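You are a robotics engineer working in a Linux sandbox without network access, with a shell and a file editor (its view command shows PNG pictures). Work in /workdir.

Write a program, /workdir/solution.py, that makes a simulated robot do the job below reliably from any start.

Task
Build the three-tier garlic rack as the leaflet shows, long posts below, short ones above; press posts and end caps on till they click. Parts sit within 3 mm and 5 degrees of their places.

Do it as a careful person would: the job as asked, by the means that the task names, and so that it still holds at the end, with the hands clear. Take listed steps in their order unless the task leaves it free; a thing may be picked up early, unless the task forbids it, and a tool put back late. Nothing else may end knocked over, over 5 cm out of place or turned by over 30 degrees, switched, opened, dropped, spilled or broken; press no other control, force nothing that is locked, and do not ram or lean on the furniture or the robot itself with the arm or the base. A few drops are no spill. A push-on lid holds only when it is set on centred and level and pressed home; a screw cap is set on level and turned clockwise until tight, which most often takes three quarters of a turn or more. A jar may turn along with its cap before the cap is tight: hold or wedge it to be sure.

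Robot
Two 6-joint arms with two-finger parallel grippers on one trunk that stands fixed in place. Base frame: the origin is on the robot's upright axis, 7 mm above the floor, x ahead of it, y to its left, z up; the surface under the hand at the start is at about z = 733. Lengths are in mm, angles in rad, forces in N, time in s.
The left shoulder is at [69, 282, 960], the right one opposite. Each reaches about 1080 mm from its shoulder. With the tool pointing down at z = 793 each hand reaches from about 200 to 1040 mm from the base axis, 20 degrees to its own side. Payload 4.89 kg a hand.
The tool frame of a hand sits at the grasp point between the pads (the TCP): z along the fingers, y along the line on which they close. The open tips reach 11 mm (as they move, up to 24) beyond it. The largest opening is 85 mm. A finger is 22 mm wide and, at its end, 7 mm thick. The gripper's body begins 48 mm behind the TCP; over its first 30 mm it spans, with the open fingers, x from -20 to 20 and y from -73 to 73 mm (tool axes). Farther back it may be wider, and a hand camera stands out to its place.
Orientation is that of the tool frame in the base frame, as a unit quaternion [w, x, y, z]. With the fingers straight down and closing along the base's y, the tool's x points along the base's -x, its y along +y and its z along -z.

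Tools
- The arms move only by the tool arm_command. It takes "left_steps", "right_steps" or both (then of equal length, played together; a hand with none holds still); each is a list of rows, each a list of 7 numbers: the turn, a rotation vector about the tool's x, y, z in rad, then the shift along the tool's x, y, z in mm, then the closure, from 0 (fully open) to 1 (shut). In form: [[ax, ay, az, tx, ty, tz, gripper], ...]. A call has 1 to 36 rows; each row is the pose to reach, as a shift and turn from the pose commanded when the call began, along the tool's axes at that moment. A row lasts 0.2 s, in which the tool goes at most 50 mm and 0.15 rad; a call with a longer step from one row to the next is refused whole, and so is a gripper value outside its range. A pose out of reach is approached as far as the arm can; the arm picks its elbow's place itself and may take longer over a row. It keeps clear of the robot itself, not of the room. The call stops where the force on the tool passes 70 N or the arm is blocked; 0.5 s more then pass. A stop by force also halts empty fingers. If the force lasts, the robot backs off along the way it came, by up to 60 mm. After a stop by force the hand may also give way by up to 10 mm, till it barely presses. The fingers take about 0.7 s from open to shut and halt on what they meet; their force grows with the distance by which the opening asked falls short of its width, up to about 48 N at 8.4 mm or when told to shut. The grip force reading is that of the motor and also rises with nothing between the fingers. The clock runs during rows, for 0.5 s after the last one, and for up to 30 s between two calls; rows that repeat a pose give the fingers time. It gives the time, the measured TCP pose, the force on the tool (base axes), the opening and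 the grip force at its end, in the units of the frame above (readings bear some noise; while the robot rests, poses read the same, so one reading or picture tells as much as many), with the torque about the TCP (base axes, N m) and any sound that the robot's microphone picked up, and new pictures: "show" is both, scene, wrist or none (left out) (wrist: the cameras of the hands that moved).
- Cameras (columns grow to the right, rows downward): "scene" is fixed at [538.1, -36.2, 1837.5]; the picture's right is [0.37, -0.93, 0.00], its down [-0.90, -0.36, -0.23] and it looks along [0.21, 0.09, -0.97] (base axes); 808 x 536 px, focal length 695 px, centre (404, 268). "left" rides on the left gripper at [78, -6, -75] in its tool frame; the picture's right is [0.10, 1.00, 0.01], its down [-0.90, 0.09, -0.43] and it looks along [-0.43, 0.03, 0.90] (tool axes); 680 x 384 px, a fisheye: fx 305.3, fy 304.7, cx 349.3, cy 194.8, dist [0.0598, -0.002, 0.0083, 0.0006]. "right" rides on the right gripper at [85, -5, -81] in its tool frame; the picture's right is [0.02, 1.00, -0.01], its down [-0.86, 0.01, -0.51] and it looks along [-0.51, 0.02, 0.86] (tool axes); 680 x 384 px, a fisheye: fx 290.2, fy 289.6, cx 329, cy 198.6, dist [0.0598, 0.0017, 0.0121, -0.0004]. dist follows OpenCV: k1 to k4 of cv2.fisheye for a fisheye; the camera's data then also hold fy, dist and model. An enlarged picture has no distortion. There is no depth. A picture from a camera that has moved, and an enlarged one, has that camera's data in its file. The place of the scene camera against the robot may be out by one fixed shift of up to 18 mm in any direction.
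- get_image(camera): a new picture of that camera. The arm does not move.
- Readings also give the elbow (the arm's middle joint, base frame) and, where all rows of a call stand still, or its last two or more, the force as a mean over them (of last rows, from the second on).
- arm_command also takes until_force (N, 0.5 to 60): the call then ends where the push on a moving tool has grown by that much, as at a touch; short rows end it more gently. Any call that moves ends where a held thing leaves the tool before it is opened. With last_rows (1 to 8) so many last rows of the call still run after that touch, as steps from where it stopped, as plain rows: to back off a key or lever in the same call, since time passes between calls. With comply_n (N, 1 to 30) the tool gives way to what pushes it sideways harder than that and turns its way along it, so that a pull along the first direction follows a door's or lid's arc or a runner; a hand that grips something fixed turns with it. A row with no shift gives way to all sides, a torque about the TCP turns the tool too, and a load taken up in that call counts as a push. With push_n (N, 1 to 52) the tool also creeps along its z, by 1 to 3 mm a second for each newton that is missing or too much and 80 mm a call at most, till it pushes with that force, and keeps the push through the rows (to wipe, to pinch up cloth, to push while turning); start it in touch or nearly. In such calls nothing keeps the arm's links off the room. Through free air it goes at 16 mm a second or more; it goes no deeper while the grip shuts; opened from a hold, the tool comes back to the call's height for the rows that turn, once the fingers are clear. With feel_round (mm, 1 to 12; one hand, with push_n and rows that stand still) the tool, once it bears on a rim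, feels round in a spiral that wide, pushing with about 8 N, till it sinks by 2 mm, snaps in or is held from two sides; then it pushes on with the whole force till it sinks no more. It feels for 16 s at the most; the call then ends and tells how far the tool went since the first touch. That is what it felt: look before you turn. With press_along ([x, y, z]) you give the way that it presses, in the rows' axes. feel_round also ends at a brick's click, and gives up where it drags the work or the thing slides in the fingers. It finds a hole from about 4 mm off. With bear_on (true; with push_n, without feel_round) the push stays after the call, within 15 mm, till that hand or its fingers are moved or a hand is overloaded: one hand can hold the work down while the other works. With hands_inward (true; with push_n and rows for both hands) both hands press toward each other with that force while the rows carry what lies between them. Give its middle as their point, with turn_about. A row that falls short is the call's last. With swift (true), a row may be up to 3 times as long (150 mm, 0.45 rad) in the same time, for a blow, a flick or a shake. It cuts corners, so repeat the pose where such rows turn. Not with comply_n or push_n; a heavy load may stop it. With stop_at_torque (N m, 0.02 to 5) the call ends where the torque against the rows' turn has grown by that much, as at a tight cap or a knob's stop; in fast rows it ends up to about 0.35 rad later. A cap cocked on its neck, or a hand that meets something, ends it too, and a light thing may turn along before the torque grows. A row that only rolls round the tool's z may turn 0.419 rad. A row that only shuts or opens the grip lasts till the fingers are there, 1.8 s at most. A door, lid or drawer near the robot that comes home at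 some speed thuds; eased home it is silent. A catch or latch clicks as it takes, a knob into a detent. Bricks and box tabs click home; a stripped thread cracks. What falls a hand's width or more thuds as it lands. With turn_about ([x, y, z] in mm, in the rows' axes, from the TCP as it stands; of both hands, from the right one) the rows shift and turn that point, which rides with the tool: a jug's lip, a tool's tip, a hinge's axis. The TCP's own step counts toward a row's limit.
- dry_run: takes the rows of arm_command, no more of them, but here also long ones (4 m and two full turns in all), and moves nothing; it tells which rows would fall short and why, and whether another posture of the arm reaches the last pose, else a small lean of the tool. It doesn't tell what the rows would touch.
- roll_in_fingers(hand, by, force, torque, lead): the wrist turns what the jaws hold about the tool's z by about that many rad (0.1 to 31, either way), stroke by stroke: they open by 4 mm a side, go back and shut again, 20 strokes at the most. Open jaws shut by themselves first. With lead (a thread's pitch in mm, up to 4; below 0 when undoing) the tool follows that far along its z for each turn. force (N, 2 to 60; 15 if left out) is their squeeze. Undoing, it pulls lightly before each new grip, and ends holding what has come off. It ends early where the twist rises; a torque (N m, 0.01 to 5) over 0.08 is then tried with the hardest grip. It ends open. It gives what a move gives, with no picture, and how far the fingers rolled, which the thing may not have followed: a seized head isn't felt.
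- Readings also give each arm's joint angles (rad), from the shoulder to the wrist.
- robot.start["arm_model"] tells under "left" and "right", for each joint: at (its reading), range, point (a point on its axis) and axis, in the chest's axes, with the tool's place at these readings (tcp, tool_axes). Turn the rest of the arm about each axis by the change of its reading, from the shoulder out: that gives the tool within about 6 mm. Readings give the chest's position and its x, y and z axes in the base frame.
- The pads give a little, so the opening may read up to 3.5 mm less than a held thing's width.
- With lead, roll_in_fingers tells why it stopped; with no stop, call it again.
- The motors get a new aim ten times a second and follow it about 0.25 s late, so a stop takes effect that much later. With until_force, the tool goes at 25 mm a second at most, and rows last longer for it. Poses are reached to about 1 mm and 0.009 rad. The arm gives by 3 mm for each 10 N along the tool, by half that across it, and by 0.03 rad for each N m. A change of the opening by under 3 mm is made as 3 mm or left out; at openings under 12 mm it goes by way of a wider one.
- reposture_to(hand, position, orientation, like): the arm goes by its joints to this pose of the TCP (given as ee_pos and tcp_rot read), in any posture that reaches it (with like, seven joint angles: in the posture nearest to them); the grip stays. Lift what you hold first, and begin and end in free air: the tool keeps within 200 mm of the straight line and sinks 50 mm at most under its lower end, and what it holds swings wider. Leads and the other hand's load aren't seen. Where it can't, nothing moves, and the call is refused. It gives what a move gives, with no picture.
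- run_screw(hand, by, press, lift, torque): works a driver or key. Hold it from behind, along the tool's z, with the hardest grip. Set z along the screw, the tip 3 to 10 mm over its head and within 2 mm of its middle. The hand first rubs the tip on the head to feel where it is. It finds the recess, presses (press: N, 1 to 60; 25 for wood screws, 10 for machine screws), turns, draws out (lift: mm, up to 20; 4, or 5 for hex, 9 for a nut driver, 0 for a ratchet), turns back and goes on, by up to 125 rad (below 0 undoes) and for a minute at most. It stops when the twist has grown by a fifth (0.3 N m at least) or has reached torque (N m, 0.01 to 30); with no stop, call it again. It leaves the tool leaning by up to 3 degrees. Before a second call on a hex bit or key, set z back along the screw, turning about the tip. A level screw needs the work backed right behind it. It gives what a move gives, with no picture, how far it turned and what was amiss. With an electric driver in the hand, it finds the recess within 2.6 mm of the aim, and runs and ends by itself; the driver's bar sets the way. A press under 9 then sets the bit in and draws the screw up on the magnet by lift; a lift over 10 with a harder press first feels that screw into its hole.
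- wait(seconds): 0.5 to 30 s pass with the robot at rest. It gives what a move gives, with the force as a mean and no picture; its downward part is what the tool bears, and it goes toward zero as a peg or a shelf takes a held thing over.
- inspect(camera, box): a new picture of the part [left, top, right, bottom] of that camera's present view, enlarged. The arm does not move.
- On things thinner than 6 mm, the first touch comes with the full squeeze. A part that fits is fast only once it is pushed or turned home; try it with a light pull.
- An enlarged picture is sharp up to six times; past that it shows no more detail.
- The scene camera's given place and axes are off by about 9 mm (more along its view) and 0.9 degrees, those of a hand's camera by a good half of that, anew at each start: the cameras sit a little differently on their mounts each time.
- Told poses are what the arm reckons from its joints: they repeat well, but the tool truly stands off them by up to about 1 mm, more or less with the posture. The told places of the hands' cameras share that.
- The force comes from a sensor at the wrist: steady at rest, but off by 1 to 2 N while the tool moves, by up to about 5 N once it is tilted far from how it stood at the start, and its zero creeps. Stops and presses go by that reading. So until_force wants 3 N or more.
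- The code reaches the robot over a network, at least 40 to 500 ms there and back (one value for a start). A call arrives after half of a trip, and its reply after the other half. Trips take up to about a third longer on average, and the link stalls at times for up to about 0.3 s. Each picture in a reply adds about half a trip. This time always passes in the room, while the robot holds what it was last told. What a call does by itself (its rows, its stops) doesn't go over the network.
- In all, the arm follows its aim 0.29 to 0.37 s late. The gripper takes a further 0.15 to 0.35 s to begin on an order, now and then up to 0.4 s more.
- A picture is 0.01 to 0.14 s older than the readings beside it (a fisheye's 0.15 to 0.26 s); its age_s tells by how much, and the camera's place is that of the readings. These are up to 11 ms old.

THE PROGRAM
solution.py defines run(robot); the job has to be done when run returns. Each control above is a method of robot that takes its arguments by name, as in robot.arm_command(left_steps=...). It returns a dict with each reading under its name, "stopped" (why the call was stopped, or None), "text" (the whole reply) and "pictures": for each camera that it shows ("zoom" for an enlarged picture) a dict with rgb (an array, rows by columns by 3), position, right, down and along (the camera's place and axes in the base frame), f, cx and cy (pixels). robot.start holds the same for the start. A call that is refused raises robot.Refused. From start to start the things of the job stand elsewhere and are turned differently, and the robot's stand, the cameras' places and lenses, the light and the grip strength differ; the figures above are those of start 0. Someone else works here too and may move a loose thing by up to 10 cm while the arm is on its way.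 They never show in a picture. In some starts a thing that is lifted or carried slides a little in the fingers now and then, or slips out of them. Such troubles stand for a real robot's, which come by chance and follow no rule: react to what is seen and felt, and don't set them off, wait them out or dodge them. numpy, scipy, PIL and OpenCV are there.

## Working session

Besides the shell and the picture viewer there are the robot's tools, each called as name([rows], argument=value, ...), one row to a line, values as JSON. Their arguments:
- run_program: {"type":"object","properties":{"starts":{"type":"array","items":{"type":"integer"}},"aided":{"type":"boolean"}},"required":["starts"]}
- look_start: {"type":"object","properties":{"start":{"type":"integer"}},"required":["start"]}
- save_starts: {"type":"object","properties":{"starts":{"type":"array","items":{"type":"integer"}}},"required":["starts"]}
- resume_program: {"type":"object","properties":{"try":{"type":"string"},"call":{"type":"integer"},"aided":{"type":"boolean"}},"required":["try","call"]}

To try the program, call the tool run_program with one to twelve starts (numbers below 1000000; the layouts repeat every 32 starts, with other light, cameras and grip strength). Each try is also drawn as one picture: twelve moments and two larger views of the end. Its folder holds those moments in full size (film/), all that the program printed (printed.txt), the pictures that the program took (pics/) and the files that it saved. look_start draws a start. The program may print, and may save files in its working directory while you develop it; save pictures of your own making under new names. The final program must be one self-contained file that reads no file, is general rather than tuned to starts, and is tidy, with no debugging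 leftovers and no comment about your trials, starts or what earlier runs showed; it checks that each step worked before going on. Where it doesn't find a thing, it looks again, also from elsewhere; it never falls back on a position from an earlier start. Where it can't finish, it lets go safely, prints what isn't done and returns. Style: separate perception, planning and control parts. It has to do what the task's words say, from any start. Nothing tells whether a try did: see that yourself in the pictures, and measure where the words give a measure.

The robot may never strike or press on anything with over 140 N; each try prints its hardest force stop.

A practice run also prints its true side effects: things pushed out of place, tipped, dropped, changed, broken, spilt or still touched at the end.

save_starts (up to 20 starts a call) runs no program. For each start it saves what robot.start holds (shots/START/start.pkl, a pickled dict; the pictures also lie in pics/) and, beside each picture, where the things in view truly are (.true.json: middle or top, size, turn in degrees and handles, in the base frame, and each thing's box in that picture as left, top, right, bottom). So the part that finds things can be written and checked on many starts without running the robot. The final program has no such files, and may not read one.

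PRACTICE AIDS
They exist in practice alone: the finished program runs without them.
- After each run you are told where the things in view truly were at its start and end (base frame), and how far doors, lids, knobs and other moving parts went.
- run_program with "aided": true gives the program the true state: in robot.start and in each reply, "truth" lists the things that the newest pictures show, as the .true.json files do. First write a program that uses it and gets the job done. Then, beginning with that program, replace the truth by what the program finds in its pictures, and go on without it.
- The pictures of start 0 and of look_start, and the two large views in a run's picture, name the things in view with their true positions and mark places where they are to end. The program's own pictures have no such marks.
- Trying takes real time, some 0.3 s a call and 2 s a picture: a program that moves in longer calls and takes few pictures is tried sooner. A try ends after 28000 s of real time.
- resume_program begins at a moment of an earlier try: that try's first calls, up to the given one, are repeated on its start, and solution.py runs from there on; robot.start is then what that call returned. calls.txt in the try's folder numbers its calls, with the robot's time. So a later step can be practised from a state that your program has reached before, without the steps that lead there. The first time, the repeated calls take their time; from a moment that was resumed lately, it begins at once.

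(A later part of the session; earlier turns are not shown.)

```bash
cd /workdir && cat mk.sh && wc -l src/*.py dev/trace.py && cat src/a_model.py src/b_fit.py
```

```text
#!/bin/bash
cd /workdir; if [ "$1" = final ]; then cat src/*.py > solution.py; else cat src/*.py dev/trace.py "$@" > solution.py; fi; python -m py_compile solution.py && rm -rf __pycache__
   405 src/a_model.py
   289 src/b_fit.py
   230 src/c_find.py
   161 src/d_world.py
   461 src/e_plan.py
   170 src/f_control.py
   261 src/g_job.py
    99 dev/trace.py
  2076 total
"""Builds the three-tier garlic rack shown on the leaflet.

Parts of this file: the model of the things, perception, planning, control and the job itself.
Lengths are in mm, angles in rad and forces in N, all in the base frame unless said otherwise.
"""
from contextlib import suppress
from dataclasses import dataclass
from functools import lru_cache

import cv2
import numpy as np
from scipy.optimize import linear_sum_assignment
from scipy.spatial import ConvexHull
from scipy.spatial.transform import Rotation

# ======================================================================================
# Model: geometry and the shapes of the things
# ======================================================================================

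UP = np.array([0.0, 0.0, 1.0])
SIDES = ("left", "right")
COLOURS = ("green", "yellow", "red")
POSTS = ("long post", "short post")
PARTS = (*POSTS, "cap")

# Proportions of the kit at scale 1. The scale itself is measured at every start.
PITCH_X, PITCH_Y = 164.0, 120.0
BOSS_RADIUS, BOSS_HEIGHT = 12.0, 42.0
WALL_HALF, WALL_TOP, FLOOR_TOP = 2.0, 41.3, 4.0
PEG_RADIUS, PEG_HEIGHT, PEG_TIP_RADIUS, PEG_TIP_HEIGHT = 4.05, 9.9, 2.8, 2.0
POST_RADIUS, LONG_POST, SHORT_POST = 10.05, 85.0, 60.0
CAP_RADIUS, CAP_HEIGHT, CAP_TOP_RADIUS, CAP_SHOULDER = 11.0, 20.8, 7.15, 15.5
SHEET_WIDTH, SHEET_HEIGHT, SHEET_LEAN = 425.0, 308.0, 0.524
SEATED = 4.5  # nearer than this to its place, a thing is over its peg and not on top of it
CORNERS = np.array([[1, 1], [-1, 1], [-1, -1], [1, -1]])
WORK_AREA = np.array([[450.0, -800.0], [1250.0, 800.0]])


def unit(v):
    v = np.asarray(v, float)
    return v / np.maximum(np.linalg.norm(v, axis=-1, keepdims=True), 1e-12)


def turn(vector):
    """Rotation matrix (or matrices) of a rotation vector."""
    return Rotation.from_rotvec(vector).as_matrix()


def turn_vector(matrix):
    return Rotation.from_matrix(matrix).as_rotvec()


def yawed(angle):
    return turn(np.multiply.outer(angle, UP))


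def angle_between(a, b):
    return np.arccos(np.clip(np.sum(unit(a) * unit(b), axis=-1), -1.0, 1.0))


def pose_of(position, axes):
    """Homogeneous matrix (or matrices) of a frame."""
    pose = np.zeros(np.broadcast_shapes(np.shape(position)[:-1], np.shape(axes)[:-2]) + (4, 4))
    pose[..., :3, :3], pose[..., :3, 3], pose[..., 3, 3] = axes, position, 1
    return pose


def shifted(pose, shift):
    return pose_of(pose[..., :3, 3] + shift, pose[..., :3, :3])


def placed(pose, points):
    """Points given in a frame (or in each of several), in the base frame."""
    return points @ np.swapaxes(pose[..., :3, :3], -1, -2) + pose[..., None, :3, 3]


class Shape:
    """A solid of upright cones (x, y, z0, z1, r0, r1) and boxes (low corner, high corner)."""

    def __init__(self, cones=(), boxes=(), lines=()):
        self.cones = np.array(cones, float).reshape(-1, 6)
        self.boxes = np.array(boxes, float).reshape(-1, 2, 3)
        self.lines = np.array(lines, float).reshape(-1, 2, 3)
        extremes = [self.boxes.reshape(-1, 3)]
        for x, y, z0, z1, r, _ in self.cones:
            extremes.append([[x - r, y - r, z0], [x + r, y + r, z1]])
        extremes = np.vstack(extremes)
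        self.low, self.high = extremes.min(0), extremes.max(0)
        self.middle = (self.low + self.high) / 2
        self.reach = np.linalg.norm(self.high - self.low) / 2

    def first_hit(self, eye, rays):
        """Multiple of each ray at which it enters the solid; inf where it misses."""
        best = np.full(len(rays), np.inf)
        rays = np.where(np.abs(rays) < 1e-9, 1e-9, rays)
        if len(self.boxes):
            ends = (self.boxes - eye)[None] / rays[:, None, None, :]
            enter, leave = ends.min(2).max(2), ends.max(2).min(2)
            best = np.where((enter < leave) & (enter > 0), enter, np.inf).min(1)
        if len(self.cones):
            x, y, z0, z1, r0, r1 = self.cones.T
            dx, dy, dz = rays.T[:, :, None]
            ox, oy, slope = eye[0] - x, eye[1] - y, (r1 - r0) / (z1 - z0)
            radius = r0 + slope * (eye[2] - z0)
            a = dx * dx + dy * dy - (slope * dz) ** 2 + 1e-12
            b = ox * dx + oy * dy - radius * slope * dz
            square = b * b - a * (ox * ox + oy * oy - radius * radius)
            for sign, z, r in ((-1, z0, r0), (1, z1, r1)):
                side = (sign * np.sqrt(np.abs(square)) - b) / a
                height = eye[2] + side * dz
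                side = np.where((square > 0) & (height > z0) & (height < z1) & (side > 0), side, np.inf)
                end = (z - eye[2]) / dz
                end = np.where(((ox + end * dx) ** 2 + (oy + end * dy) ** 2 < r * r) & (end > 0), end, np.inf)
                best = np.minimum(best, np.minimum(side, end).min(1))
        return best

    def distance(self, points):
        """Distance of points from the solid, negative inside it."""
        best = np.full(len(points), np.inf)
        for low, high in self.boxes:
            gap = np.maximum(low - points, points - high)
            best = np.minimum(best, np.linalg.norm(np.maximum(gap, 0), axis=1) + np.minimum(gap.max(1), 0))
        for x, y, z0, z1, r, _ in self.cones:
            across = np.hypot(points[:, 0] - x, points[:, 1] - y) - r
            along = np.maximum(z0 - points[:, 2], points[:, 2] - z1)
            outside = np.hypot(np.maximum(across, 0), np.maximum(along, 0))
            best = np.minimum(best, outside + np.minimum(np.maximum(across, along), 0))
        return best

    def edges(self, eye):
        """Points on rims and outlines, their tangents and, on the rims of end faces, their radius vectors."""
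        rows = []
        for x, y, z0, z1, r0, r1 in self.cones:
            angles = np.linspace(0, 2 * np.pi, 32 if r0 > 6 else 12, endpoint=False)
            out = np.column_stack([np.cos(angles), np.sin(angles), 0 * angles])
            covered = np.any((np.abs(self.cones[:, 2] - z1) < 0.01) & (np.abs(self.cones[:, 4] - r1) < 0.01))
            rows.append(np.hstack([[x, y, z1] + r1 * out, np.cross(UP, out), r1 * out * (not covered)]))
            if z0 == 0:
                rows.append(np.hstack([[x, y, z0] + r0 * out, np.cross(UP, out), r0 * out]))
            radius = r0 + (r1 - r0) * (eye[2] - z0) / (z1 - z0)
            span = np.hypot(eye[0] - x, eye[1] - y)
            if span > abs(radius):
                for sign in (-1, 1):
                    angle = np.arctan2(eye[1] - y, eye[0] - x) + sign * np.arccos(radius / span)
                    way = np.array([np.cos(angle), np.sin(angle), 0])
                    rows.append(self._along([x, y, z0] + r0 * way, [x, y, z1] + r1 * way, 3.3))
        rows += [self._along(a, b, 5.3) for a, b in self.lines]
        rows = np.vstack(rows)
        return rows[:, :3], rows[:, 3:6], rows[:, 6:]

    @staticmethod
    def _along(a, b, step):
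        count = int(np.linalg.norm(b - a) / step) + 1
        points = a + np.outer((np.arange(count) + 0.5) / count, b - a)
        return np.hstack([points, np.tile(unit(b - a), (count, 1)), 0 * points])


def pegged(x, y, radius, height):
    """Cones of a cylinder with a peg on top."""
    neck = height + PEG_HEIGHT - PEG_TIP_HEIGHT
    return [(x, y, 0, height, radius, radius), (x, y, height, neck, PEG_RADIUS, PEG_RADIUS),
            (x, y, neck, height + PEG_HEIGHT, PEG_RADIUS, PEG_TIP_RADIUS)]


def basket_shape():
    half = np.array([PITCH_X, PITCH_Y]) / 2
    cones = [cone for corner in CORNERS * half for cone in pegged(*corner, BOSS_RADIUS, BOSS_HEIGHT)]
    boxes, lines = [([*-half, 0], [*half, FLOOR_TOP])], []
    for out in np.array([[1, 0], [-1, 0], [0, 1], [0, -1]]):
        along = np.abs(out[::-1])
        outer, inner = out * (half + WALL_HALF), out * (half - WALL_HALF)
        ends = np.array([[*(outer + along * half), WALL_TOP], [*(inner - along * half), 0]])
        boxes.append((ends.min(0), ends.max(0)))
        free = along * (half - BOSS_RADIUS)
        lines += [([*(outer - free), z], [*(outer + free), z]) for z in (0, WALL_TOP)]
    return Shape(cones, boxes, lines)


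@lru_cache(None)
def shape_of(kind):
    if kind == "basket":
        return basket_shape()
    if kind == "cap":
        return Shape([(0, 0, 0, CAP_SHOULDER, CAP_RADIUS, CAP_RADIUS),
                      (0, 0, CAP_SHOULDER, CAP_HEIGHT, CAP_RADIUS, CAP_TOP_RADIUS)])
    if kind == "leaflet":  # the room that the sheet and its prop take up
        return Shape(boxes=[([-6, -SHEET_WIDTH / 2 - 6, -10], [200, SHEET_WIDTH / 2 + 30, SHEET_HEIGHT + 15])])
    if kind == "sheet":
        rim = [[0, y * SHEET_WIDTH / 2, (z + 1) * SHEET_HEIGHT / 2] for y, z in CORNERS]
        return Shape(boxes=[(rim[2], np.add(rim[0], [0.5, 0, 0]))], lines=[(rim[i - 1], rim[i]) for i in range(4)])
    return Shape(pegged(0, 0, POST_RADIUS, LONG_POST if kind == "long post" else SHORT_POST))


@lru_cache(None)
def finger_shape(opening, margin):
    """What the fingers hide from the hand's camera, in the tool frame."""
    half, drop = opening / 2, finger_drop(opening)
    blocks = [([-11, half, -27 + drop], [11, half + 8, 11 + drop]),
              ([-11, half + 6, -27 + drop], [11, half + 15, -6 + drop]),
              ([-18, half, -47 + drop], [18, half + 33, -25 + drop]),
              ([-20, half / 2, -90], [20, 73, -40 + drop]),
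              ([-36, 0, -90], [36, 73, -60])]
    boxes = []
    for block in np.array(blocks):
        for ends in (block, block * [1, -1, 1]):
            boxes.append((ends.min(0) - margin, ends.max(0) + margin))
    return Shape(boxes=boxes)


def finger_drop(opening):
    """How much farther the fingers reach at this opening than when fully open."""
    return np.sqrt(57.5 ** 2 - (opening / 2 - 5.7) ** 2) - 44.3


class Thing:
    """A shape with a pose. The origin of a part is the middle of its foot, and its z is its axis."""

    def __init__(self, kind, position, axes=None, scale=1.0, colour="white", shape=None):
        self.kind, self.colour, self.scale = kind, colour, scale
        self.position = np.array(position, float)
        self.axes = np.eye(3) if axes is None else np.array(axes, float)
        self.shape = shape or shape_of(kind)
        self.shaded = False  # in the hand's shadow, a thing may be darker as well as brighter than what is behind it

    @property
    def name(self):
        return f"{self.colour} basket" if self.kind == "basket" else self.kind

    @property
    def pose(self):
        return pose_of(self.position, self.axes)

    @pose.setter
    def pose(self, pose):
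        self.position, self.axes = pose[:3, 3].copy(), pose[:3, :3].copy()

    @property
    def upright(self):
        return self.axis[2] > 0.9

    @property
    def middle(self):
        return self.to_world(self.shape.middle)

    @property
    def axis(self):
        return self.axes[:, 2]

    @property
    def reach(self):
        return self.scale * self.shape.reach

    @property
    def radius(self):
        return self.scale * self.shape.cones[0, 4]

    @property
    def body_height(self):
        """Height of the cylinder that the fingers can hold and that the next part sits on."""
        return self.scale * self.shape.cones[0, 3]

    def copy(self, move=np.eye(4), shaded=False):
        twin = Thing(self.kind, self.position, self.axes, self.scale, self.colour, self.shape)
        twin.pose, twin.shaded = move @ self.pose, shaded
        return twin

    def to_world(self, points):
        return self.position + self.scale * np.asarray(points) @ self.axes.T

    def to_own(self, points):
        return (np.asarray(points) - self.position) @ self.axes / self.scale

    def first_hit(self, eye, points):
        """Share of the way from the eye to each point at which this thing is met."""
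        rays, toward = points - eye, self.middle - eye
        near = toward @ toward - (unit(rays) @ toward) ** 2 < self.reach ** 2
        hits = np.full(len(rays), np.inf)
        if near.any():
            hits[near] = self.shape.first_hit(self.to_own(eye), rays[near] @ self.axes / self.scale)
        return hits

    def distance(self, points):
        return self.scale * self.shape.distance(self.to_own(points))

    def balls(self):
        """Centres and radii of balls that roughly fill the thing."""
        if self.kind == "basket":
            centres = [(x, y, BOSS_RADIUS) for x in np.linspace(-0.5, 0.5, 9) * PITCH_X
                       for y in np.linspace(-0.5, 0.5, 7) * PITCH_Y]
        else:
            radius = self.radius / self.scale
            centres = np.outer(np.linspace(radius, self.shape.high[2] - radius, 6), UP)
        return self.to_world(centres), np.full(len(centres), self.radius)

    def surroundings(self, margin):
        """Corners of a box round the thing, with a margin to the sides."""
        margins = margin * np.where(np.abs(self.axes[2]) > 0.9, 0.15, 1) + 5
        half = (self.shape.high - self.shape.low) / 2 + margins / self.scale
        return self.to_world(self.shape.middle + half * [(x, y, z) for x, y in CORNERS for z in (-1, 1)])

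    def move_onto(self, goal):
        """The least motion that lays this thing on the goal, given its symmetry."""
        if self.kind == "basket":
            flip = np.sign(self.axes[:, 0] @ goal.axes[:, 0])
            axes = goal.axes * [flip, flip, 1]
        else:
            axes = turn(unit(np.cross(self.axis, goal.axis)) * angle_between(self.axis, goal.axis)) @ self.axes
        return pose_of(goal.position, axes) @ np.linalg.inv(self.pose)

    def gap_to(self, goal):
        """How far the thing is from lying on the goal, where it is farthest."""
        points = self.balls()[0]
        return np.linalg.norm(placed(self.move_onto(goal), points) - points, axis=1).max()


class Balls:
    """A body made of balls, as which the robot's links hide things and stand in the way."""

    def __init__(self, centres, radii):
        self.centres, self.radii = centres, radii
        self.middle = centres.mean(0)
        self.reach = np.max(np.linalg.norm(centres - self.middle, axis=1) + radii)

    def first_hit(self, eye, points):
        length = np.linalg.norm(points - eye, axis=1, keepdims=True)
        along = (points - eye) / length @ (self.centres - eye).T
        met = (np.sum((self.centres - eye) ** 2, axis=1) - along ** 2 < self.radii ** 2) & (along > 0)
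        return np.where(met, along / length, np.inf).min(1)

    def distance(self, points):
        return (np.linalg.norm(points[:, None] - self.centres, axis=2) - self.radii).min(1)


class Rack:
    """The places of the leaflet's rack on a site, step by step, and which of them are filled."""
< truncated lines 348-423 >
...1.0), "red": (0.9, -1.0, -0.2)}

# How far a fit may shift (x, y, z), turn (about them) and grow a thing, as standard deviations.
ON_TABLE = np.array([30, 30, 1e-3, 1e-6, 1e-6, 0.3, 1e-7])
ANY_SIZE = np.array([30, 30, 1e-3, 1e-6, 1e-6, 0.3, 0.1])
NUDGED = np.array([1.0, 1.0, 0.7, 0.003, 0.003, 0.008, 1e-7])
SLID = np.array([10, 0.5, 10, 0.005, 0.2, 0.005, 1e-7])  # between the pads, in the tool's axes
FREE = np.array([15, 15, 15, 0.2, 0.2, 0.2, 1e-7])


class View:
    """An undistorted picture with the pose of its camera; the columns of axes are right, down and along."""

    def __init__(self, camera, picture, correction, blockers=()):
        self.camera, self.blockers = camera, list(blockers)
        self.rgb = np.asarray(picture["rgb"], np.float32)
        self.size = np.array(self.rgb.shape[1::-1])
        self.f = picture["f"]
        self.centre = np.array([picture["cx"], picture["cy"]]) - 0.5
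        self.eye = np.array(picture["position"], float)
        self.axes = turn(turn_vector(np.column_stack([picture[k] for k in ("right", "down", "along")])))
        self.shift(correction)
        self._channels = {}
        self._balance()

    def _balance(self):
        """Makes the prevailing grey neutral."""
        pixels = self.rgb[::6, ::6].reshape(-1, 3)
        grey = pixels[(pixels.min(1) > 0.72 * pixels.max(1)) & (pixels.min(1) > 45) & (pixels.max(1) < 245)]
        if len(grey) > 100:
            self.rgb = self.rgb / np.median(grey / grey.mean(1, keepdims=True), axis=0)

    def shift(self, step):
        """Shifts and turns the camera along and about its own axes."""
        self.eye = self.eye + self.axes @ step[:3]
        self.axes = self.axes @ turn(step[3:])

    def project(self, points):
        local = (np.asarray(points) - self.eye) @ self.axes
        return self.centre + self.f * local[..., :2] / np.maximum(local[..., 2:], 1e-3)

    def rays(self, pixels):
        flat = (np.asarray(pixels, float) - self.centre) / self.f
        return np.concatenate([flat, np.ones_like(flat[..., :1])], axis=-1) @ self.axes.T

    def on_level(self, pixels, z):
        rays = self.rays(pixels)
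        return self.eye + rays * (z - self.eye[2]) / np.minimum(rays[..., 2:], -1e-3)

    def frames(self, pixels, border=3):
        return np.all((pixels > border) & (pixels < self.size - 1 - border), axis=-1)

    def pixels_per_mm(self, point):
        return self.f / max((point - self.eye) @ self.axes[:, 2], 30.0)

    def may_overlap(self, thing, other):
        a, b = thing.middle - self.eye, other.middle - self.eye
        far_a, far_b = np.sqrt(a @ a), np.sqrt(b @ b)
        return a @ b > far_a * far_b * np.cos(min(1.5 * (thing.reach / far_a + other.reach / far_b), np.pi))

    def may_show(self, thing):
        return self.frames(self.project(thing.middle), -2 * thing.reach * self.pixels_per_mm(thing.middle))

    def hidden(self, points, things):
        """Which points lie behind one of the things or behind the robot."""
        hidden = np.zeros(len(points), bool)
        for thing in [*things, *self.blockers]:
            hidden |= thing.first_hit(self.eye, points) < 0.998
        return hidden

    def mask(self, colour):
        hsv = cv2.cvtColor(cv2.GaussianBlur(self.rgb, (0, 0), 0.8), cv2.COLOR_RGB2HSV)
        middle, spread, saturation = HUES[colour]
        off_hue = np.abs((hsv[..., 0] - middle + 180) % 360 - 180)
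        return ((off_hue < spread) & (hsv[..., 1] > saturation) & (hsv[..., 2] > 22)).astype(np.uint8)

    def channel(self, colour, slot=0):
        """A picture in which things of this colour are bright; with a slot width, their filled silhouette."""
        if (colour, slot) not in self._channels:
            if colour is None:
                image = self.rgb
            elif colour == "white":
                image = self.rgb.min(2)
            elif slot:
                disc = cv2.getStructuringElement(cv2.MORPH_ELLIPSE, (slot, slot))
                image = 100 * cv2.morphologyEx(self.mask(colour), cv2.MORPH_CLOSE, disc).astype(np.float32)
            else:
                image = self.rgb @ np.float32(TINTS[colour])
            self._channels[colour, slot] = cv2.GaussianBlur(image, (0, 0), 0.8)
        return self._channels[colour, slot]


def sample(image, pixels):
    """Values of a picture at an array (rows, columns, 2) of places."""
    pixels = np.asarray(pixels, np.float32)
    return cv2.remap(image, pixels[..., 0], pixels[..., 1], cv2.INTER_LINEAR, borderMode=cv2.BORDER_REPLICATE)


class Outline:
    """The edges of a thing that a view should show: points, their pixels and the way to the darker side."""

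    def __init__(self, thing, view, others=()):
        self.thing, self.view = thing, view
        eye = thing.to_own(view.eye)
        points, tangents, spokes = thing.shape.edges(eye)
        rays = points - eye
        across = unit(np.cross(tangents, rays))
        hit, plus, minus = np.split(
            thing.shape.first_hit(eye, np.vstack([rays, rays + 0.25 * across, rays - 0.25 * across])), 3)
        sign = np.isinf(plus).astype(float) - np.isinf(minus)
        if thing.shaded or (thing.colour == "white" and thing.axis[2] > 0.7):
            lit = (unit(rays)[:, 2] < -0.25) & (np.linalg.norm(spokes, axis=1) > PEG_RADIUS)
            rim = (sign == 0) & (thing.shaded | lit)
            sign[rim] = np.sign(np.sum(across * spokes, axis=1))[rim]
        keep = (sign != 0) & ((1 - hit) * np.linalg.norm(rays, axis=1) < 1.0)
        self.possible = max(keep.sum(), 1)
        world, across = thing.to_world(points), (across * sign[:, None]) @ thing.axes.T
        keep &= view.frames(view.project(world))
        others = [other for other in others if other is not thing and view.may_overlap(thing, other)]
        keep[keep] = ~view.hidden(world[keep], others)
        for other in others:
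            if other.colour == thing.colour:
                keep[keep] = np.isinf(other.first_hit(view.eye, world[keep] + across[keep]))
        self.flank = ((np.abs(tangents[:, 2]) > 0.99) & (points[:, 2] < thing.shape.high[2] - PEG_HEIGHT))[keep]
        self.points = world[keep]
        self.pixels = view.project(self.points)
        along = unit(view.project(self.points + 0.1 * tangents[keep] @ thing.axes.T) - self.pixels)
        normals = along[:, ::-1] * [1, -1]
        outward = view.project(self.points + 0.1 * across[keep]) - self.pixels
        self.normals = normals * np.sign(np.sum(normals * outward, axis=1, keepdims=True))
        self.zoom = view.pixels_per_mm(self.points.mean(0) if keep.any() else thing.middle)

    def __len__(self):
        return len(self.points)

    def _image(self, rough):
        slot = 4 * int(min(self.zoom, 5) * 2.5) + 5 if rough and self.thing.kind == "basket" else 0
        return self.view.channel(None if self.thing.shaded else self.thing.colour, slot)

    def _contrast(self, inside, outside):
        return np.linalg.norm(inside - outside, axis=-1) / 1.5 if self.thing.shaded else inside - outside

    def matches(self, places, gap):
        """How well (up to 1) the outline lies on edges when it is put at each row of pixels."""
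        image, gap = self._image(True), max(1.5, gap) * self.normals
        return np.clip(self._contrast(sample(image, places - gap), sample(image, places + gap)) / 30, -0.3, 1).mean(1)

    def best_shift(self, reach_mm):
        """The shift in pixels that lays the outline on the picture's edges best, and how well (0 to 1)."""
        step = max(1.0, reach_mm * self.zoom / 14)
        grid = np.arange(-np.ceil(reach_mm * self.zoom / step), np.ceil(reach_mm * self.zoom / step) + 1) * step
        shifts = np.stack(np.meshgrid(grid, grid), -1).reshape(-1, 2)
        scores = self.matches(self.pixels + shifts[:, None], step)
        best = np.argmax(scores - 0.05 * np.linalg.norm(shifts, axis=1) / grid[-1])
        return shifts[best], scores[best]

    def offsets(self, reach, shift=(0, 0), rough=False):
        """How far along its normal each point's edge lies, in pixels, and how distinct it is (0 to 1)."""
        start = self.normals @ np.asarray(shift, float)
        steps = np.arange(-np.ceil(reach) - 1.5, np.ceil(reach) + 1.6, 0.5)
        places = (self.pixels + shift)[:, None] + steps[:, None] * self.normals[:, None]
        beside = (self.normals[:, ::-1] * [1, -1])[:, None] * np.clip(0.3 * self.zoom, 0.7, 2.0)
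        profile = sum(sample(self._image(rough), places + k * beside) for k in (-1, 0, 1)) / 3
        fall = self._contrast(profile[:, :-4], profile[:, 4:])
        before, here, after, steps = fall[:, :-2], fall[:, 1:-1], fall[:, 2:], steps[3:-3]
        peaks = np.where((here >= before) & (here > after), here, 0)
        pick = np.arange(len(self)), np.argmax(peaks / (1 + (steps / reach) ** 2), axis=1)
        bend = np.minimum(before[pick] - 2 * here[pick] + after[pick], -1e-6)
        fine = np.clip(0.25 * (before[pick] - after[pick]) / bend, -0.25, 0.25)
        return start + steps[pick[1]] + fine, np.clip((peaks[pick] - 2.5) / 10, 0, 1)

    def support(self):
        """Share of the outline that lies on an edge of the picture; ends tell more than flanks do."""
        if len(self) < 8:
            return 0.0
        near = max(1.0, 0.5 * self.zoom)
        offsets, distinct = self.offsets(near + 1)
        return np.average((np.abs(offsets) < near) * np.minimum(3 * distinct, 1), weights=1 - 0.7 * self.flank)

    def gradients(self):
        """How each point's pixel moves along its normal as the point moves in space."""
        local = (self.points - self.view.eye) @ self.view.axes
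        depth = local[:, 2:]
        inward = -np.sum(self.normals * local[:, :2], axis=1, keepdims=True) / depth
        return (self.view.f / depth * np.hstack([self.normals, inward])) @ self.view.axes.T


class Adjustment:
    """Least-squares fit of the poses of things to the edges in views.

    The freedom holds along and about the axes. With rigid, the things move as one with the first of
    them. With calibrate, the cameras' mounts, the table's height and the kit's scale are fitted too.
    """

    def __init__(self, things, views, freedom, others=(), rigid=False, calibrate=False, axes=np.eye(3)):
        self.things, self.views, self.calibrate, self.axes = things, views, calibrate, axes
        self.others = [*things, *(other for other in others if other not in things)]
        self.leader = {thing: things[0] if rigid else thing for thing in things}
        spreads = {leader: freedom for leader in self.leader.values()}
        if calibrate:
            spreads["world"] = [20, 0.1]
            for view in views:
                fixed = view.camera == "scene"
                spreads[view] = [0.01] * 3 + [1e-5] * 3 if fixed else [0.35] * 3 + [0.0008] * 3
                spreads[view.camera] = [15] * 3 + [0.015] * 3 if fixed else [4] * 3 + [0.008] * 3
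        ends = np.cumsum([len(spread) for spread in spreads.values()])
        self.slots = {key: np.arange(end - len(spreads[key]), end) for key, end in zip(spreads, ends)}
        self.spread = np.concatenate(list(spreads.values()))
        self.total = np.zeros(len(self.spread))

    def change(self, key):
        return self.total[self.slots[key]]

    def run(self, search_mm):
        """Fits from coarse to fine, beginning with a search of this width round the present poses."""
        if search_mm > 0:
            self.step(3.0, search_mm, True)
        if search_mm > 4:
            self.step(3.0, search_mm / 3, True)
            self.step(2.0, 0, True)
        for reach_mm in (1.5, 1.0, 0.6):
            self.step(reach_mm, 0, False)
        return self

    def step(self, reach_mm, search_mm, rough):
        normal, right = np.zeros((len(self.total),) * 2), np.zeros(len(self.total))
        blocks = [self._block(thing, view, reach_mm, search_mm, rough)
                  for view in self.views for thing in self.things if view.may_show(thing)]
        blocks = [block for block in blocks if block]
        step = np.zeros(len(self.total))
        for widen in (1e3, 3, 1.5, 1, 1):
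            normal[:], right[:] = np.diag(self.spread ** -2.0), -self.total / self.spread ** 2
            for slots, jacobian, offsets, weights, tolerance in blocks:
                misfit = (offsets - jacobian @ step[slots]) / (tolerance * widen)
                weighted = jacobian.T * (weights / (1 + misfit ** 2) ** 2)
                normal[np.ix_(slots, slots)] += weighted @ jacobian
                right[slots] += weighted @ offsets
            step = self.spread * np.linalg.solve(normal * np.outer(self.spread, self.spread), right * self.spread)
        self._apply(step)

    def _block(self, thing, view, reach_mm, search_mm, rough):
        outline = Outline(thing, view, self.others)
        if len(outline) < max(12, 0.1 * outline.possible):
            return None
        shift = outline.best_shift(search_mm)[0] if search_mm else (0, 0)
        reach = max(reach_mm * outline.zoom, 1.2 + reach_mm)
        offsets, distinct = outline.offsets(reach, shift, rough)
        slope = outline.gradients()
        leader = self.leader[thing]
        growth = np.sum(slope * (outline.points - thing.position), axis=1, keepdims=True)
        keys = [leader]
        columns = [slope @ self.axes, np.cross(outline.points - leader.middle, slope) @ self.axes, growth]
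        if self.calibrate:
            camera = -np.hstack([slope @ view.axes, np.cross(outline.points - view.eye, slope) @ view.axes])
            keys += ["world", view, view.camera]
            columns += [slope[:, 2:], growth, camera, camera]
        weights = distinct / max(1.0, 0.3 * outline.zoom) ** 2
        return np.concatenate([self.slots[key] for key in keys]), np.hstack(columns), offsets, weights, 0.5 * reach

    def _apply(self, step):
        self.total += step
        pivots = {thing: leader.middle for thing, leader in self.leader.items()}
        for thing, pivot in pivots.items():
            move = step[self.slots[self.leader[thing]]]
            spin = turn(self.axes @ move[3:6])
            thing.axes = spin @ thing.axes
            thing.position = pivot + self.axes @ move[:3] + spin @ (thing.position - pivot)
            thing.scale *= 1 + move[6]
            if self.calibrate:
                rise, growth = step[self.slots["world"]]
                thing.position = thing.position + rise * UP
                thing.scale *= 1 + growth
        if self.calibrate:
            for view in self.views:
                view.shift(step[self.slots[view]] + step[self.slots[view.camera]])


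def support(thing, views, others=()):
    """Share of a thing's visible outline that the views bear out, and how many whole outlines they show."""
    outlines = [Outline(thing, view, others) for view in views]
    shown = np.array([len(outline) / outline.possible * (len(outline) >= 8) for outline in outlines])
    return shown @ [outline.support() for outline in outlines] / max(shown.sum(), 1e-6), shown.sum()
```

```bash
cd /workdir && cat src/c_find.py src/d_world.py
```

```text
# ======================================================================================
# Perception: finding baskets, posts, caps and the leaflet
# ======================================================================================


def level_grid(area, z, step):
    """Points (rows, columns, 3) that cover a level rectangle."""
    x, y = np.meshgrid(*(np.arange(low, high, step) for low, high in np.transpose(area)), indexing="ij")
    return np.dstack([x, y, np.full(x.shape, z)])


def peaks_of(scores, least, spacing, most):
    """Indices of the highest local peaks of a map."""
    scores, found = scores.copy(), []
    while len(found) < most and scores.max() > least:
        row, column = np.unravel_index(np.argmax(scores), scores.shape)
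        found.append((row, column))
        cv2.circle(scores, (int(column), int(row)), spacing, -1, -1)
    return found


def slide_to_edges(thing, view, reach_mm, others=()):
    """Slides a thing along its level to where its outline matches the view best; returns how well."""
    outline = Outline(thing, view, others)
    if len(outline) < 12:
        return 0.0
    shift, score = outline.best_shift(reach_mm)
    thing.position += view.on_level(view.project(thing.middle) + shift, thing.middle[2]) - thing.middle
    return score * min(1.0, 2 * len(outline) / outline.possible)


def basket_guesses(view, colour, z, scales, others=()):
    """Rough poses of an upright basket at height z, the likeliest first."""
    grid = level_grid(WORK_AREA, z + 20, 6)
    pixels = view.project(grid)
    seen = sample(view.mask(colour).astype(np.float32), pixels) * view.frames(pixels)
    scores = cv2.GaussianBlur(seen, (0, 0), 7) - 1.3 * cv2.GaussianBlur(seen, (0, 0), 22)
    guesses = []
    for peak in peaks_of(scores, 0.1, 25, 3):
        tries = [Thing("basket", [*grid[peak][:2], z], yawed(yaw), scale, colour)
                 for yaw in np.radians(np.arange(0, 180, 7.5)) for scale in scales]
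        matches = [slide_to_edges(basket, view, 40, others) for basket in tries]
        guesses.append((max(matches) + scores[peak], tries[np.argmax(matches)]))
    return [basket for _, basket in sorted(guesses, key=lambda guess: -guess[0])]


def first_baskets(views, z):
    """The baskets, each from one view that shows much of it, while the kit's scale is still unknown."""
    found, merits, scales = {}, dict.fromkeys(COLOURS, 0.3), (0.93, 1.0, 1.07)
    for view in views:
        for colour in COLOURS:
            for basket in basket_guesses(view, colour, z, scales) if merits[colour] < 0.7 else ():
                Adjustment([basket], [view], ANY_SIZE).run(8)
                borne, shown = support(basket, [view])
                if borne > 0.55 and borne * shown > merits[colour] and 0.8 < basket.scale < 1.25:
                    found[colour], merits[colour] = basket, borne * shown
                if merits[colour] >= 0.7:
                    scales = (basket.scale,)
                    break
    return list(found.values())


def find_basket(views, colour, heights, scale, others):
    """A basket that stands, level or nearly so, at one of the heights."""
    best, best_support = None, 0.6
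    for z in heights:
        for view in views:
            for guess in basket_guesses(view, colour, z, (scale,), others)[:1]:
                for freedom, bonus in ((ON_TABLE, 0.1), (FREE, 0.0)):
                    basket = guess.copy()
                    Adjustment([basket], views, freedom, others).run(15).run(4)
                    borne, shown = support(basket, views, others)
                    if borne + bonus > best_support and shown > 0.6:
                        best, best_support = basket, borne + bonus
                    if best_support > 0.92:
                        return best
    return best


def table_brightness(view):
    """Brightness of each pixel against that of the table round it."""
    light, peak = view.channel("white"), view.rgb.max(2)
    grey = (light > 0.8 * peak) & (light > 40)
    middle = np.zeros_like(grey)
    middle[grey.shape[0] // 6:-grey.shape[0] // 4, grey.shape[1] // 6:-grey.shape[1] // 6] = True
    level = np.median(light[grey & middle]) if (grey & middle).any() else 100.0
    table = (grey & (light > 0.72 * level) & (light < 1.25 * level)).astype(np.float32)
    small = [cv2.GaussianBlur(cv2.resize(image, None, fx=0.125, fy=0.125, interpolation=cv2.INTER_AREA), (0, 0), 4)
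             for image in (light * table, table)]
    return light / cv2.resize((small[0] + 0.02 * level) / (small[1] + 0.02), tuple(map(int, view.size)))


def whiteness(view, ground, others):
    """How white each pixel is (0 to 1); negative where the leaflet or the robot leaves that open."""
    pixels = np.dstack(np.meshgrid(*(np.arange(1.5, size, 4) for size in view.size)))
    paper = [other for other in others if other.kind == "leaflet"]
    covered = view.hidden(view.on_level(pixels, ground).reshape(-1, 3), paper).reshape(pixels.shape[:2])
    covered = cv2.resize(covered.astype(np.float32), tuple(map(int, view.size))) > 0
    return np.where(covered, -1, np.clip((table_brightness(view) - 1.15) / 0.25, 0, 1)).astype(np.float32)


def white_map(views, whites, grid, others):
    """For each point of the grid, how well the views agree that it is white (0 to 1)."""
    pixels = [view.project(grid) for view in views]
    votes = np.array([sample(white, places) for white, places in zip(whites, pixels)])
    valid = np.array([view.frames(places) for view, places in zip(views, pixels)]) & (votes >= 0)
    votes *= valid
    likely = votes.sum(0) > 0.9
    for view, sees in zip(views, valid):
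        sees[likely] &= ~view.hidden(grid[likely], others)
    return (likely * (votes * valid).sum(0) / np.maximum(valid.sum(0), 2)).astype(np.float32)


def lying_part(kind, middle, heading, ground, scale):
    """A post or cap on its side, its top toward the heading."""
    part = Thing(kind, [0, 0, 0], yawed(heading) @ turn([0, np.pi / 2, 0]), scale)
    part.position = np.array([*middle[:2], ground + part.radius]) - part.middle
    return part


def low_part_guesses(agreement, grid, peak, ground, scale):
    """Caps in any posture and lying posts that could make the low white blob at the peak."""
    _, labels = cv2.connectedComponents((agreement > 0.75 * agreement[peak]).astype(np.uint8))
    blob = grid[labels == labels[peak]]
    blob = blob[np.linalg.norm(blob - grid[peak], axis=1) < 90]
    way = np.linalg.svd(blob - blob.mean(0), full_matrices=False)[2][0]
    along = (blob - blob.mean(0)) @ way
    if np.ptp(along) > 32:
        middle, heading = blob.mean(0) + way * (along.max() + along.min()) / 2, np.arctan2(way[1], way[0])
        return [lying_part(kind, middle, heading + flip, ground, scale)
                for kind in POSTS for flip in (0, np.pi)]
    x, y = grid[peak][:2]
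    return [Thing("cap", [x, y, ground], scale=scale),
            Thing("cap", [x, y, ground + CAP_HEIGHT * scale], turn([np.pi, 0, 0]), scale),
            *(lying_part("cap", grid[peak], heading, ground, scale) for heading in np.radians(np.arange(0, 360, 30)))]


def part_guesses(views, whites, area, ground, scale, others, least):
    """Groups of rival guesses, one group for each spot where the views agree on a white top."""
    for height in (LONG_POST, SHORT_POST, CAP_HEIGHT - 3):
        grid = level_grid(area, ground + height * scale, 2.5)
        agreement = cv2.GaussianBlur(white_map(views, whites, grid, others), (0, 0), 1.4)
        for peak in peaks_of(agreement, least, 7, 30):
            if any(other.distance(grid[peak][None])[0] < 5 for other in others):
                continue
            if height > CAP_HEIGHT:
                yield [Thing(kind, [*grid[peak][:2], ground], scale=scale) for kind in POSTS]
            else:
                yield low_part_guesses(agreement, grid, peak, ground, scale)


def find_parts(views, ground, scale, wanted, others, area=WORK_AREA):
    """Posts and caps on a level; wanted tells how many of each kind. Clear finds come first and hide what is behind."""
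    whites = [whiteness(view, ground, others) for view in views]
    others, found = list(others), []
    for least_agreement, least_support in ((0.7, 0.68), (0.45, 0.55)):
        if all(sum(part.kind == kind for _, part in found) >= count for kind, count in wanted.items()):
            break
        for rivals in part_guesses(views, whites, area, ground, scale, others, least_agreement):
            best, best_support = None, least_support
            for part in rivals:
                Adjustment([part], views, ON_TABLE, others).run(3)
                borne, shown = support(part, views, others)
                apart = all(other.distance(part.middle[None])[0] > 4 for other in others)
                if borne > best_support and shown > 1.2 and apart:
                    best, best_support = part, borne
                if best and best.kind == "cap" and best.axis[2] > 0.9 and best_support > 0.72:
                    break
            if best:
                others.append(best)
                found.append((best_support, best))
    ranked = [part for _, part in sorted(found, key=lambda find: -find[0])]
    return [part for kind, count in wanted.items() for part in [p for p in ranked if p.kind == kind][:count]]


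def sheet_guesses(view, z):
    """Leaflets whose lower edge is a long straight border of a bright patch."""
    paper = cv2.morphologyEx((table_brightness(view) > 1.22).astype(np.uint8), cv2.MORPH_CLOSE, np.ones((5, 5)))
    for contour in cv2.findContours(paper, cv2.RETR_EXTERNAL, cv2.CHAIN_APPROX_NONE)[0]:
        if cv2.contourArea(contour) < 3000:
            continue
        corners = view.on_level(cv2.approxPolyDP(contour, 4, True)[:, 0], z)
        for a, b in zip(corners, np.roll(corners, -1, axis=0)):
            way = unit(b - a)
            if 170 < np.linalg.norm(b - a) < 1.2 * SHEET_WIDTH:
                axes = yawed(np.arctan2(way[0], -way[1])) @ turn([0, SHEET_LEAN, 0])
                for foot in (a + way * SHEET_WIDTH / 2, b - way * SHEET_WIDTH / 2):
                    if (view.eye - foot) @ axes[:, 0] < 0:
                        yield Thing("sheet", foot, axes)


def panel_colours(view, sheet, row, column):
    """For each colour, its share of a panel of the leaflet and how far down the panel it lies."""
    across, down = np.meshgrid(np.linspace(0.05, 0.95, 50), np.linspace(0.03, 0.97, 60))
    points = np.dstack([0 * across, (0.48 - 0.24 * (column + across)) * SHEET_WIDTH,
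                        (0.885 - 0.425 * (row + down)) * SHEET_HEIGHT])
    pixels = view.project(sheet.to_world(points))
    panel = sample(view.rgb, pixels)
    hsv = cv2.cvtColor(np.float32(panel / np.percentile(panel, 85, axis=(0, 1))), cv2.COLOR_RGB2HSV)
    result = {}
    for colour, (middle, spread, _) in HUES.items():
        inked = (np.abs((hsv[..., 0] - middle + 180) % 360 - 180) < spread) & (hsv[..., 1] > 0.3) & view.frames(pixels)
        result[colour] = inked.mean(), np.median(down[inked]) if inked.any() else 0.0
    return result


def read_leaflet(view, z, others):
    """The leaflet and the baskets' colours from the bottom up, or None.

    The order is that of the drawing of the finished rack; the view from above has to agree with it.
    """
    best, best_support = None, 0.35
    for sheet in sheet_guesses(view, z):
        Adjustment([sheet], [view], ON_TABLE, others).run(12)
        sizing = Adjustment([sheet], [view], ANY_SIZE, others)
        for reach_mm in (25, 12, 6, 3):
            sizing.step(reach_mm, 0, False)
        finished, from_above = panel_colours(view, sheet, 1, 2), panel_colours(view, sheet, 1, 3)
        order = sorted(COLOURS, key=lambda colour: -finished[colour][1])
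        legible = all(finished[colour][0] > 0.025 for colour in COLOURS)
        agreed = from_above[order[2]][0] > 0.12 + 2 * sum(from_above[colour][0] for colour in order[:2])
        if legible and agreed:
            outline = Outline(sheet, view, others)
            match = outline.best_shift(15)[1] if len(outline) > 20 else 0.0
            if match > best_support:
                stand = Thing("leaflet", sheet.position, sheet.axes, sheet.scale)
                best, best_support = (stand, order), match
    return best



# ======================================================================================
# Perception: keeping track of the world
# ======================================================================================

TABLE_GUESS = 738.0  # only where the fit of the table's height begins
KIT = {**{f"{colour} basket": 1 for colour in COLOURS}, **dict.fromkeys(PARTS, 4), "leaflet": 1}


def calibrate(things, views, corrections, searches, others=()):
    """Fits things on the table together with its height, their scale and the cameras' mounts."""
    adjustment = Adjustment(things, views, ON_TABLE, others, calibrate=True)
    for search_mm in searches:
        adjustment.run(search_mm)
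    for camera in {view.camera for view in views}:
        corrections[camera] = corrections[camera] + adjustment.change(camera)


def refit(thing, views, world, least_support=0.5):
    """Moves a thing to where the views show it, close to where it was; False if they don't."""
    others = [other for other in world.things if other is not thing]
    centres, radii = thing.balls()
    on_table = abs((centres[:, 2] - radii).min() - world.ground) < 3 and not 0.01 < abs(thing.axis[2]) < 0.9999
    best, best_support = None, least_support
    for search_mm in (2, 9):
        seen = thing.copy()
        Adjustment([seen], views, ON_TABLE if on_table else FREE, others).run(search_mm)
        borne, shown = support(seen, views, others)
        if borne > best_support and shown > 0.25:
            best, best_support = seen, borne
        if best_support > 0.75:
            break
    if best:
        thing.pose = best.pose
    return best is not None


def is_gone(thing, view, others):
    """Whether the view shows the place of a thing well, and nothing there."""
    outline = Outline(thing, view, others)
    return len(outline) > max(0.7 * outline.possible, 12) and outline.best_shift(3)[1] < 0.15


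def slid_guesses(held, tool, view):
    """The likeliest poses to which a thing may have slid and turned between the pads."""
    steps = np.arange(-20, 21) * 0.6
    shifts = np.array([[x, 0, z] for x in steps for z in steps]) @ tool[:3, :3].T
    pads, guesses = shifted(tool, 12 * tool[:3, 2]), []
    for angle in np.arange(-12, 13) * min(1.5 / held.reach, 0.05):
        guess = held.copy(pads @ pose_of([0, 0, 0], turn([0, angle, 0])) @ np.linalg.inv(pads), shaded=True)
        outline = Outline(guess, view)
        if len(outline) >= 12:
            scores = outline.matches(view.project(outline.points + shifts[:, None]), 0.4 * outline.zoom)
            guess.position += shifts[np.argmax(scores)]
            guesses.append((scores.max(), guess))
    return [guess for _, guess in sorted(guesses, key=lambda pair: -pair[0])[:5]]


def sight_held(held, tool, view):
    """Updates the pose of a held thing. It is taken to have slid only where the view clearly shows that."""
    best = held.copy(shaded=True)
    Adjustment([best], [view], NUDGED).run(0)
    best_support, whole = support(best, [view])
    if best_support < 0.9:
        best_support = max(best_support + 0.12, 0.65)
        for guess in slid_guesses(held, tool, view):
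            Adjustment([guess], [view], SLID, axes=tool[:3, :3]).run(0)
            borne, shown = support(guess, [view])
            borne -= np.linalg.norm(guess.position - held.position) / 300
            if borne > best_support and shown > 0.7 * whole:
                best, best_support = guess, borne
    held.pose = best.pose


def sight_rack(world, views, held=()):
    """Updates the rack's place. Returns the small tilt with which these views see it besides, or None."""
    top = world.rack.top()
    others = [thing for thing in [*world.things, *held] if thing not in top]
    if support(top[0], views, top + others)[1] < 0.13:
        return np.eye(4)
    best, best_support = None, 0.6
    for search_mm in (0, 8):
        seen = [place.copy(shaded=place.kind in PARTS) for place in top]
        if search_mm:
            Adjustment(seen, views, ON_TABLE, others, rigid=True).run(search_mm)
        for fine_mm in (2, 0):
            Adjustment(seen, views, NUDGED, others, rigid=True).run(fine_mm)
        borne, shown = np.transpose([support(member, views, seen + others) for member in seen])
        shown[0] *= 4
        if shown.sum() > 0.5 and borne @ shown > best_support * shown.sum():
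            best, best_support = seen[0], borne @ shown / shown.sum()
        if best_support > 0.85:
            break
    if best is None:
        return None
    world.rack.follow(top[0], best)
    return best.pose @ np.linalg.inv(top[0].pose)


def missing(world):
    """How many of each of the kit's things are unaccounted for."""
    counts = {name: count - sum(thing.name == name for thing in world.things) for name, count in KIT.items()}
    return {name: count for name, count in counts.items() if count > 0}


def take_stock(world, views):
    """Confirms the known things and searches for the others: on the table, in the baskets and on the rack."""
    rack = world.rack
    if rack and rack.built and sight_rack(world, views) is None:
        top = rack.top()[0]
        seen = find_basket(views, top.colour, [top.position[2]], world.scale, [world.leaflet])
        if seen:
            rack.follow(top, seen)
    world.loose = [thing for thing in world.loose
                   if refit(thing, views, world) or support(thing, views, world.things)[1] < 0.25]
    seats = rack.open_places() if rack else []
    for colour in COLOURS:
        if f"{colour} basket" in missing(world):
            heights = [world.ground, *(seat.position[2] for seat in seats if seat.colour == colour)]
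            basket = find_basket(views, colour, heights, world.scale, world.things)
            world.loose += [basket] if basket else []
    for seat in seats:
        part = seat.copy()
        if seat.name in missing(world) and refit(part, views, world, 0.65):
            world.loose.append(part)
    levels = [(world.ground, WORK_AREA)]
    levels += [(thing.position[2] + FLOOR_TOP * world.scale, thing.position[:2] + [[-110], [110]])
               for thing in world.things if thing.kind == "basket"]
    for level, area in levels:
        wanted = {name: count for name, count in missing(world).items() if name in PARTS}
        if wanted:
            world.loose += find_parts(views, level, world.scale, wanted, world.things, area)


def rough_world(view):
    """The large things as one view shows them, good enough for the hands to keep clear of them."""
    baskets = first_baskets([view], TABLE_GUESS)
    return World(TABLE_GUESS + 20, 1.0, baskets, *(read_leaflet(view, TABLE_GUESS, baskets) or ()))


def first_world(views, corrections):
    """The world as the first views show it, or None if a basket or the leaflet can't be made out."""
    baskets = first_baskets(views, TABLE_GUESS)
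    if len(baskets) < len(COLOURS):
        return None
    scale = np.median([basket.scale for basket in baskets])
    for basket in baskets:
        basket.scale = scale
    calibrate(baskets, views, corrections, (55, 5))
    readings = (read_leaflet(view, baskets[0].position[2], baskets) for view in views)
    reading = next((reading for reading in readings if reading), None)
    if not reading or min(support(basket, views, baskets)[0] for basket in baskets) < 0.7:
        return None
    world = World(baskets[0].position[2], baskets[0].scale, baskets, *reading)
    take_stock(world, views)
    resting = [thing for thing in world.loose if thing.upright and abs(thing.position[2] - world.ground) < 1]
    calibrate(resting, views, corrections, (0,), world.things)
    world.ground, world.scale = resting[0].position[2], resting[0].scale
    world.outline = ConvexHull(np.vstack([thing.balls()[0][:, :2] for thing in world.loose])).equations
    return world
```

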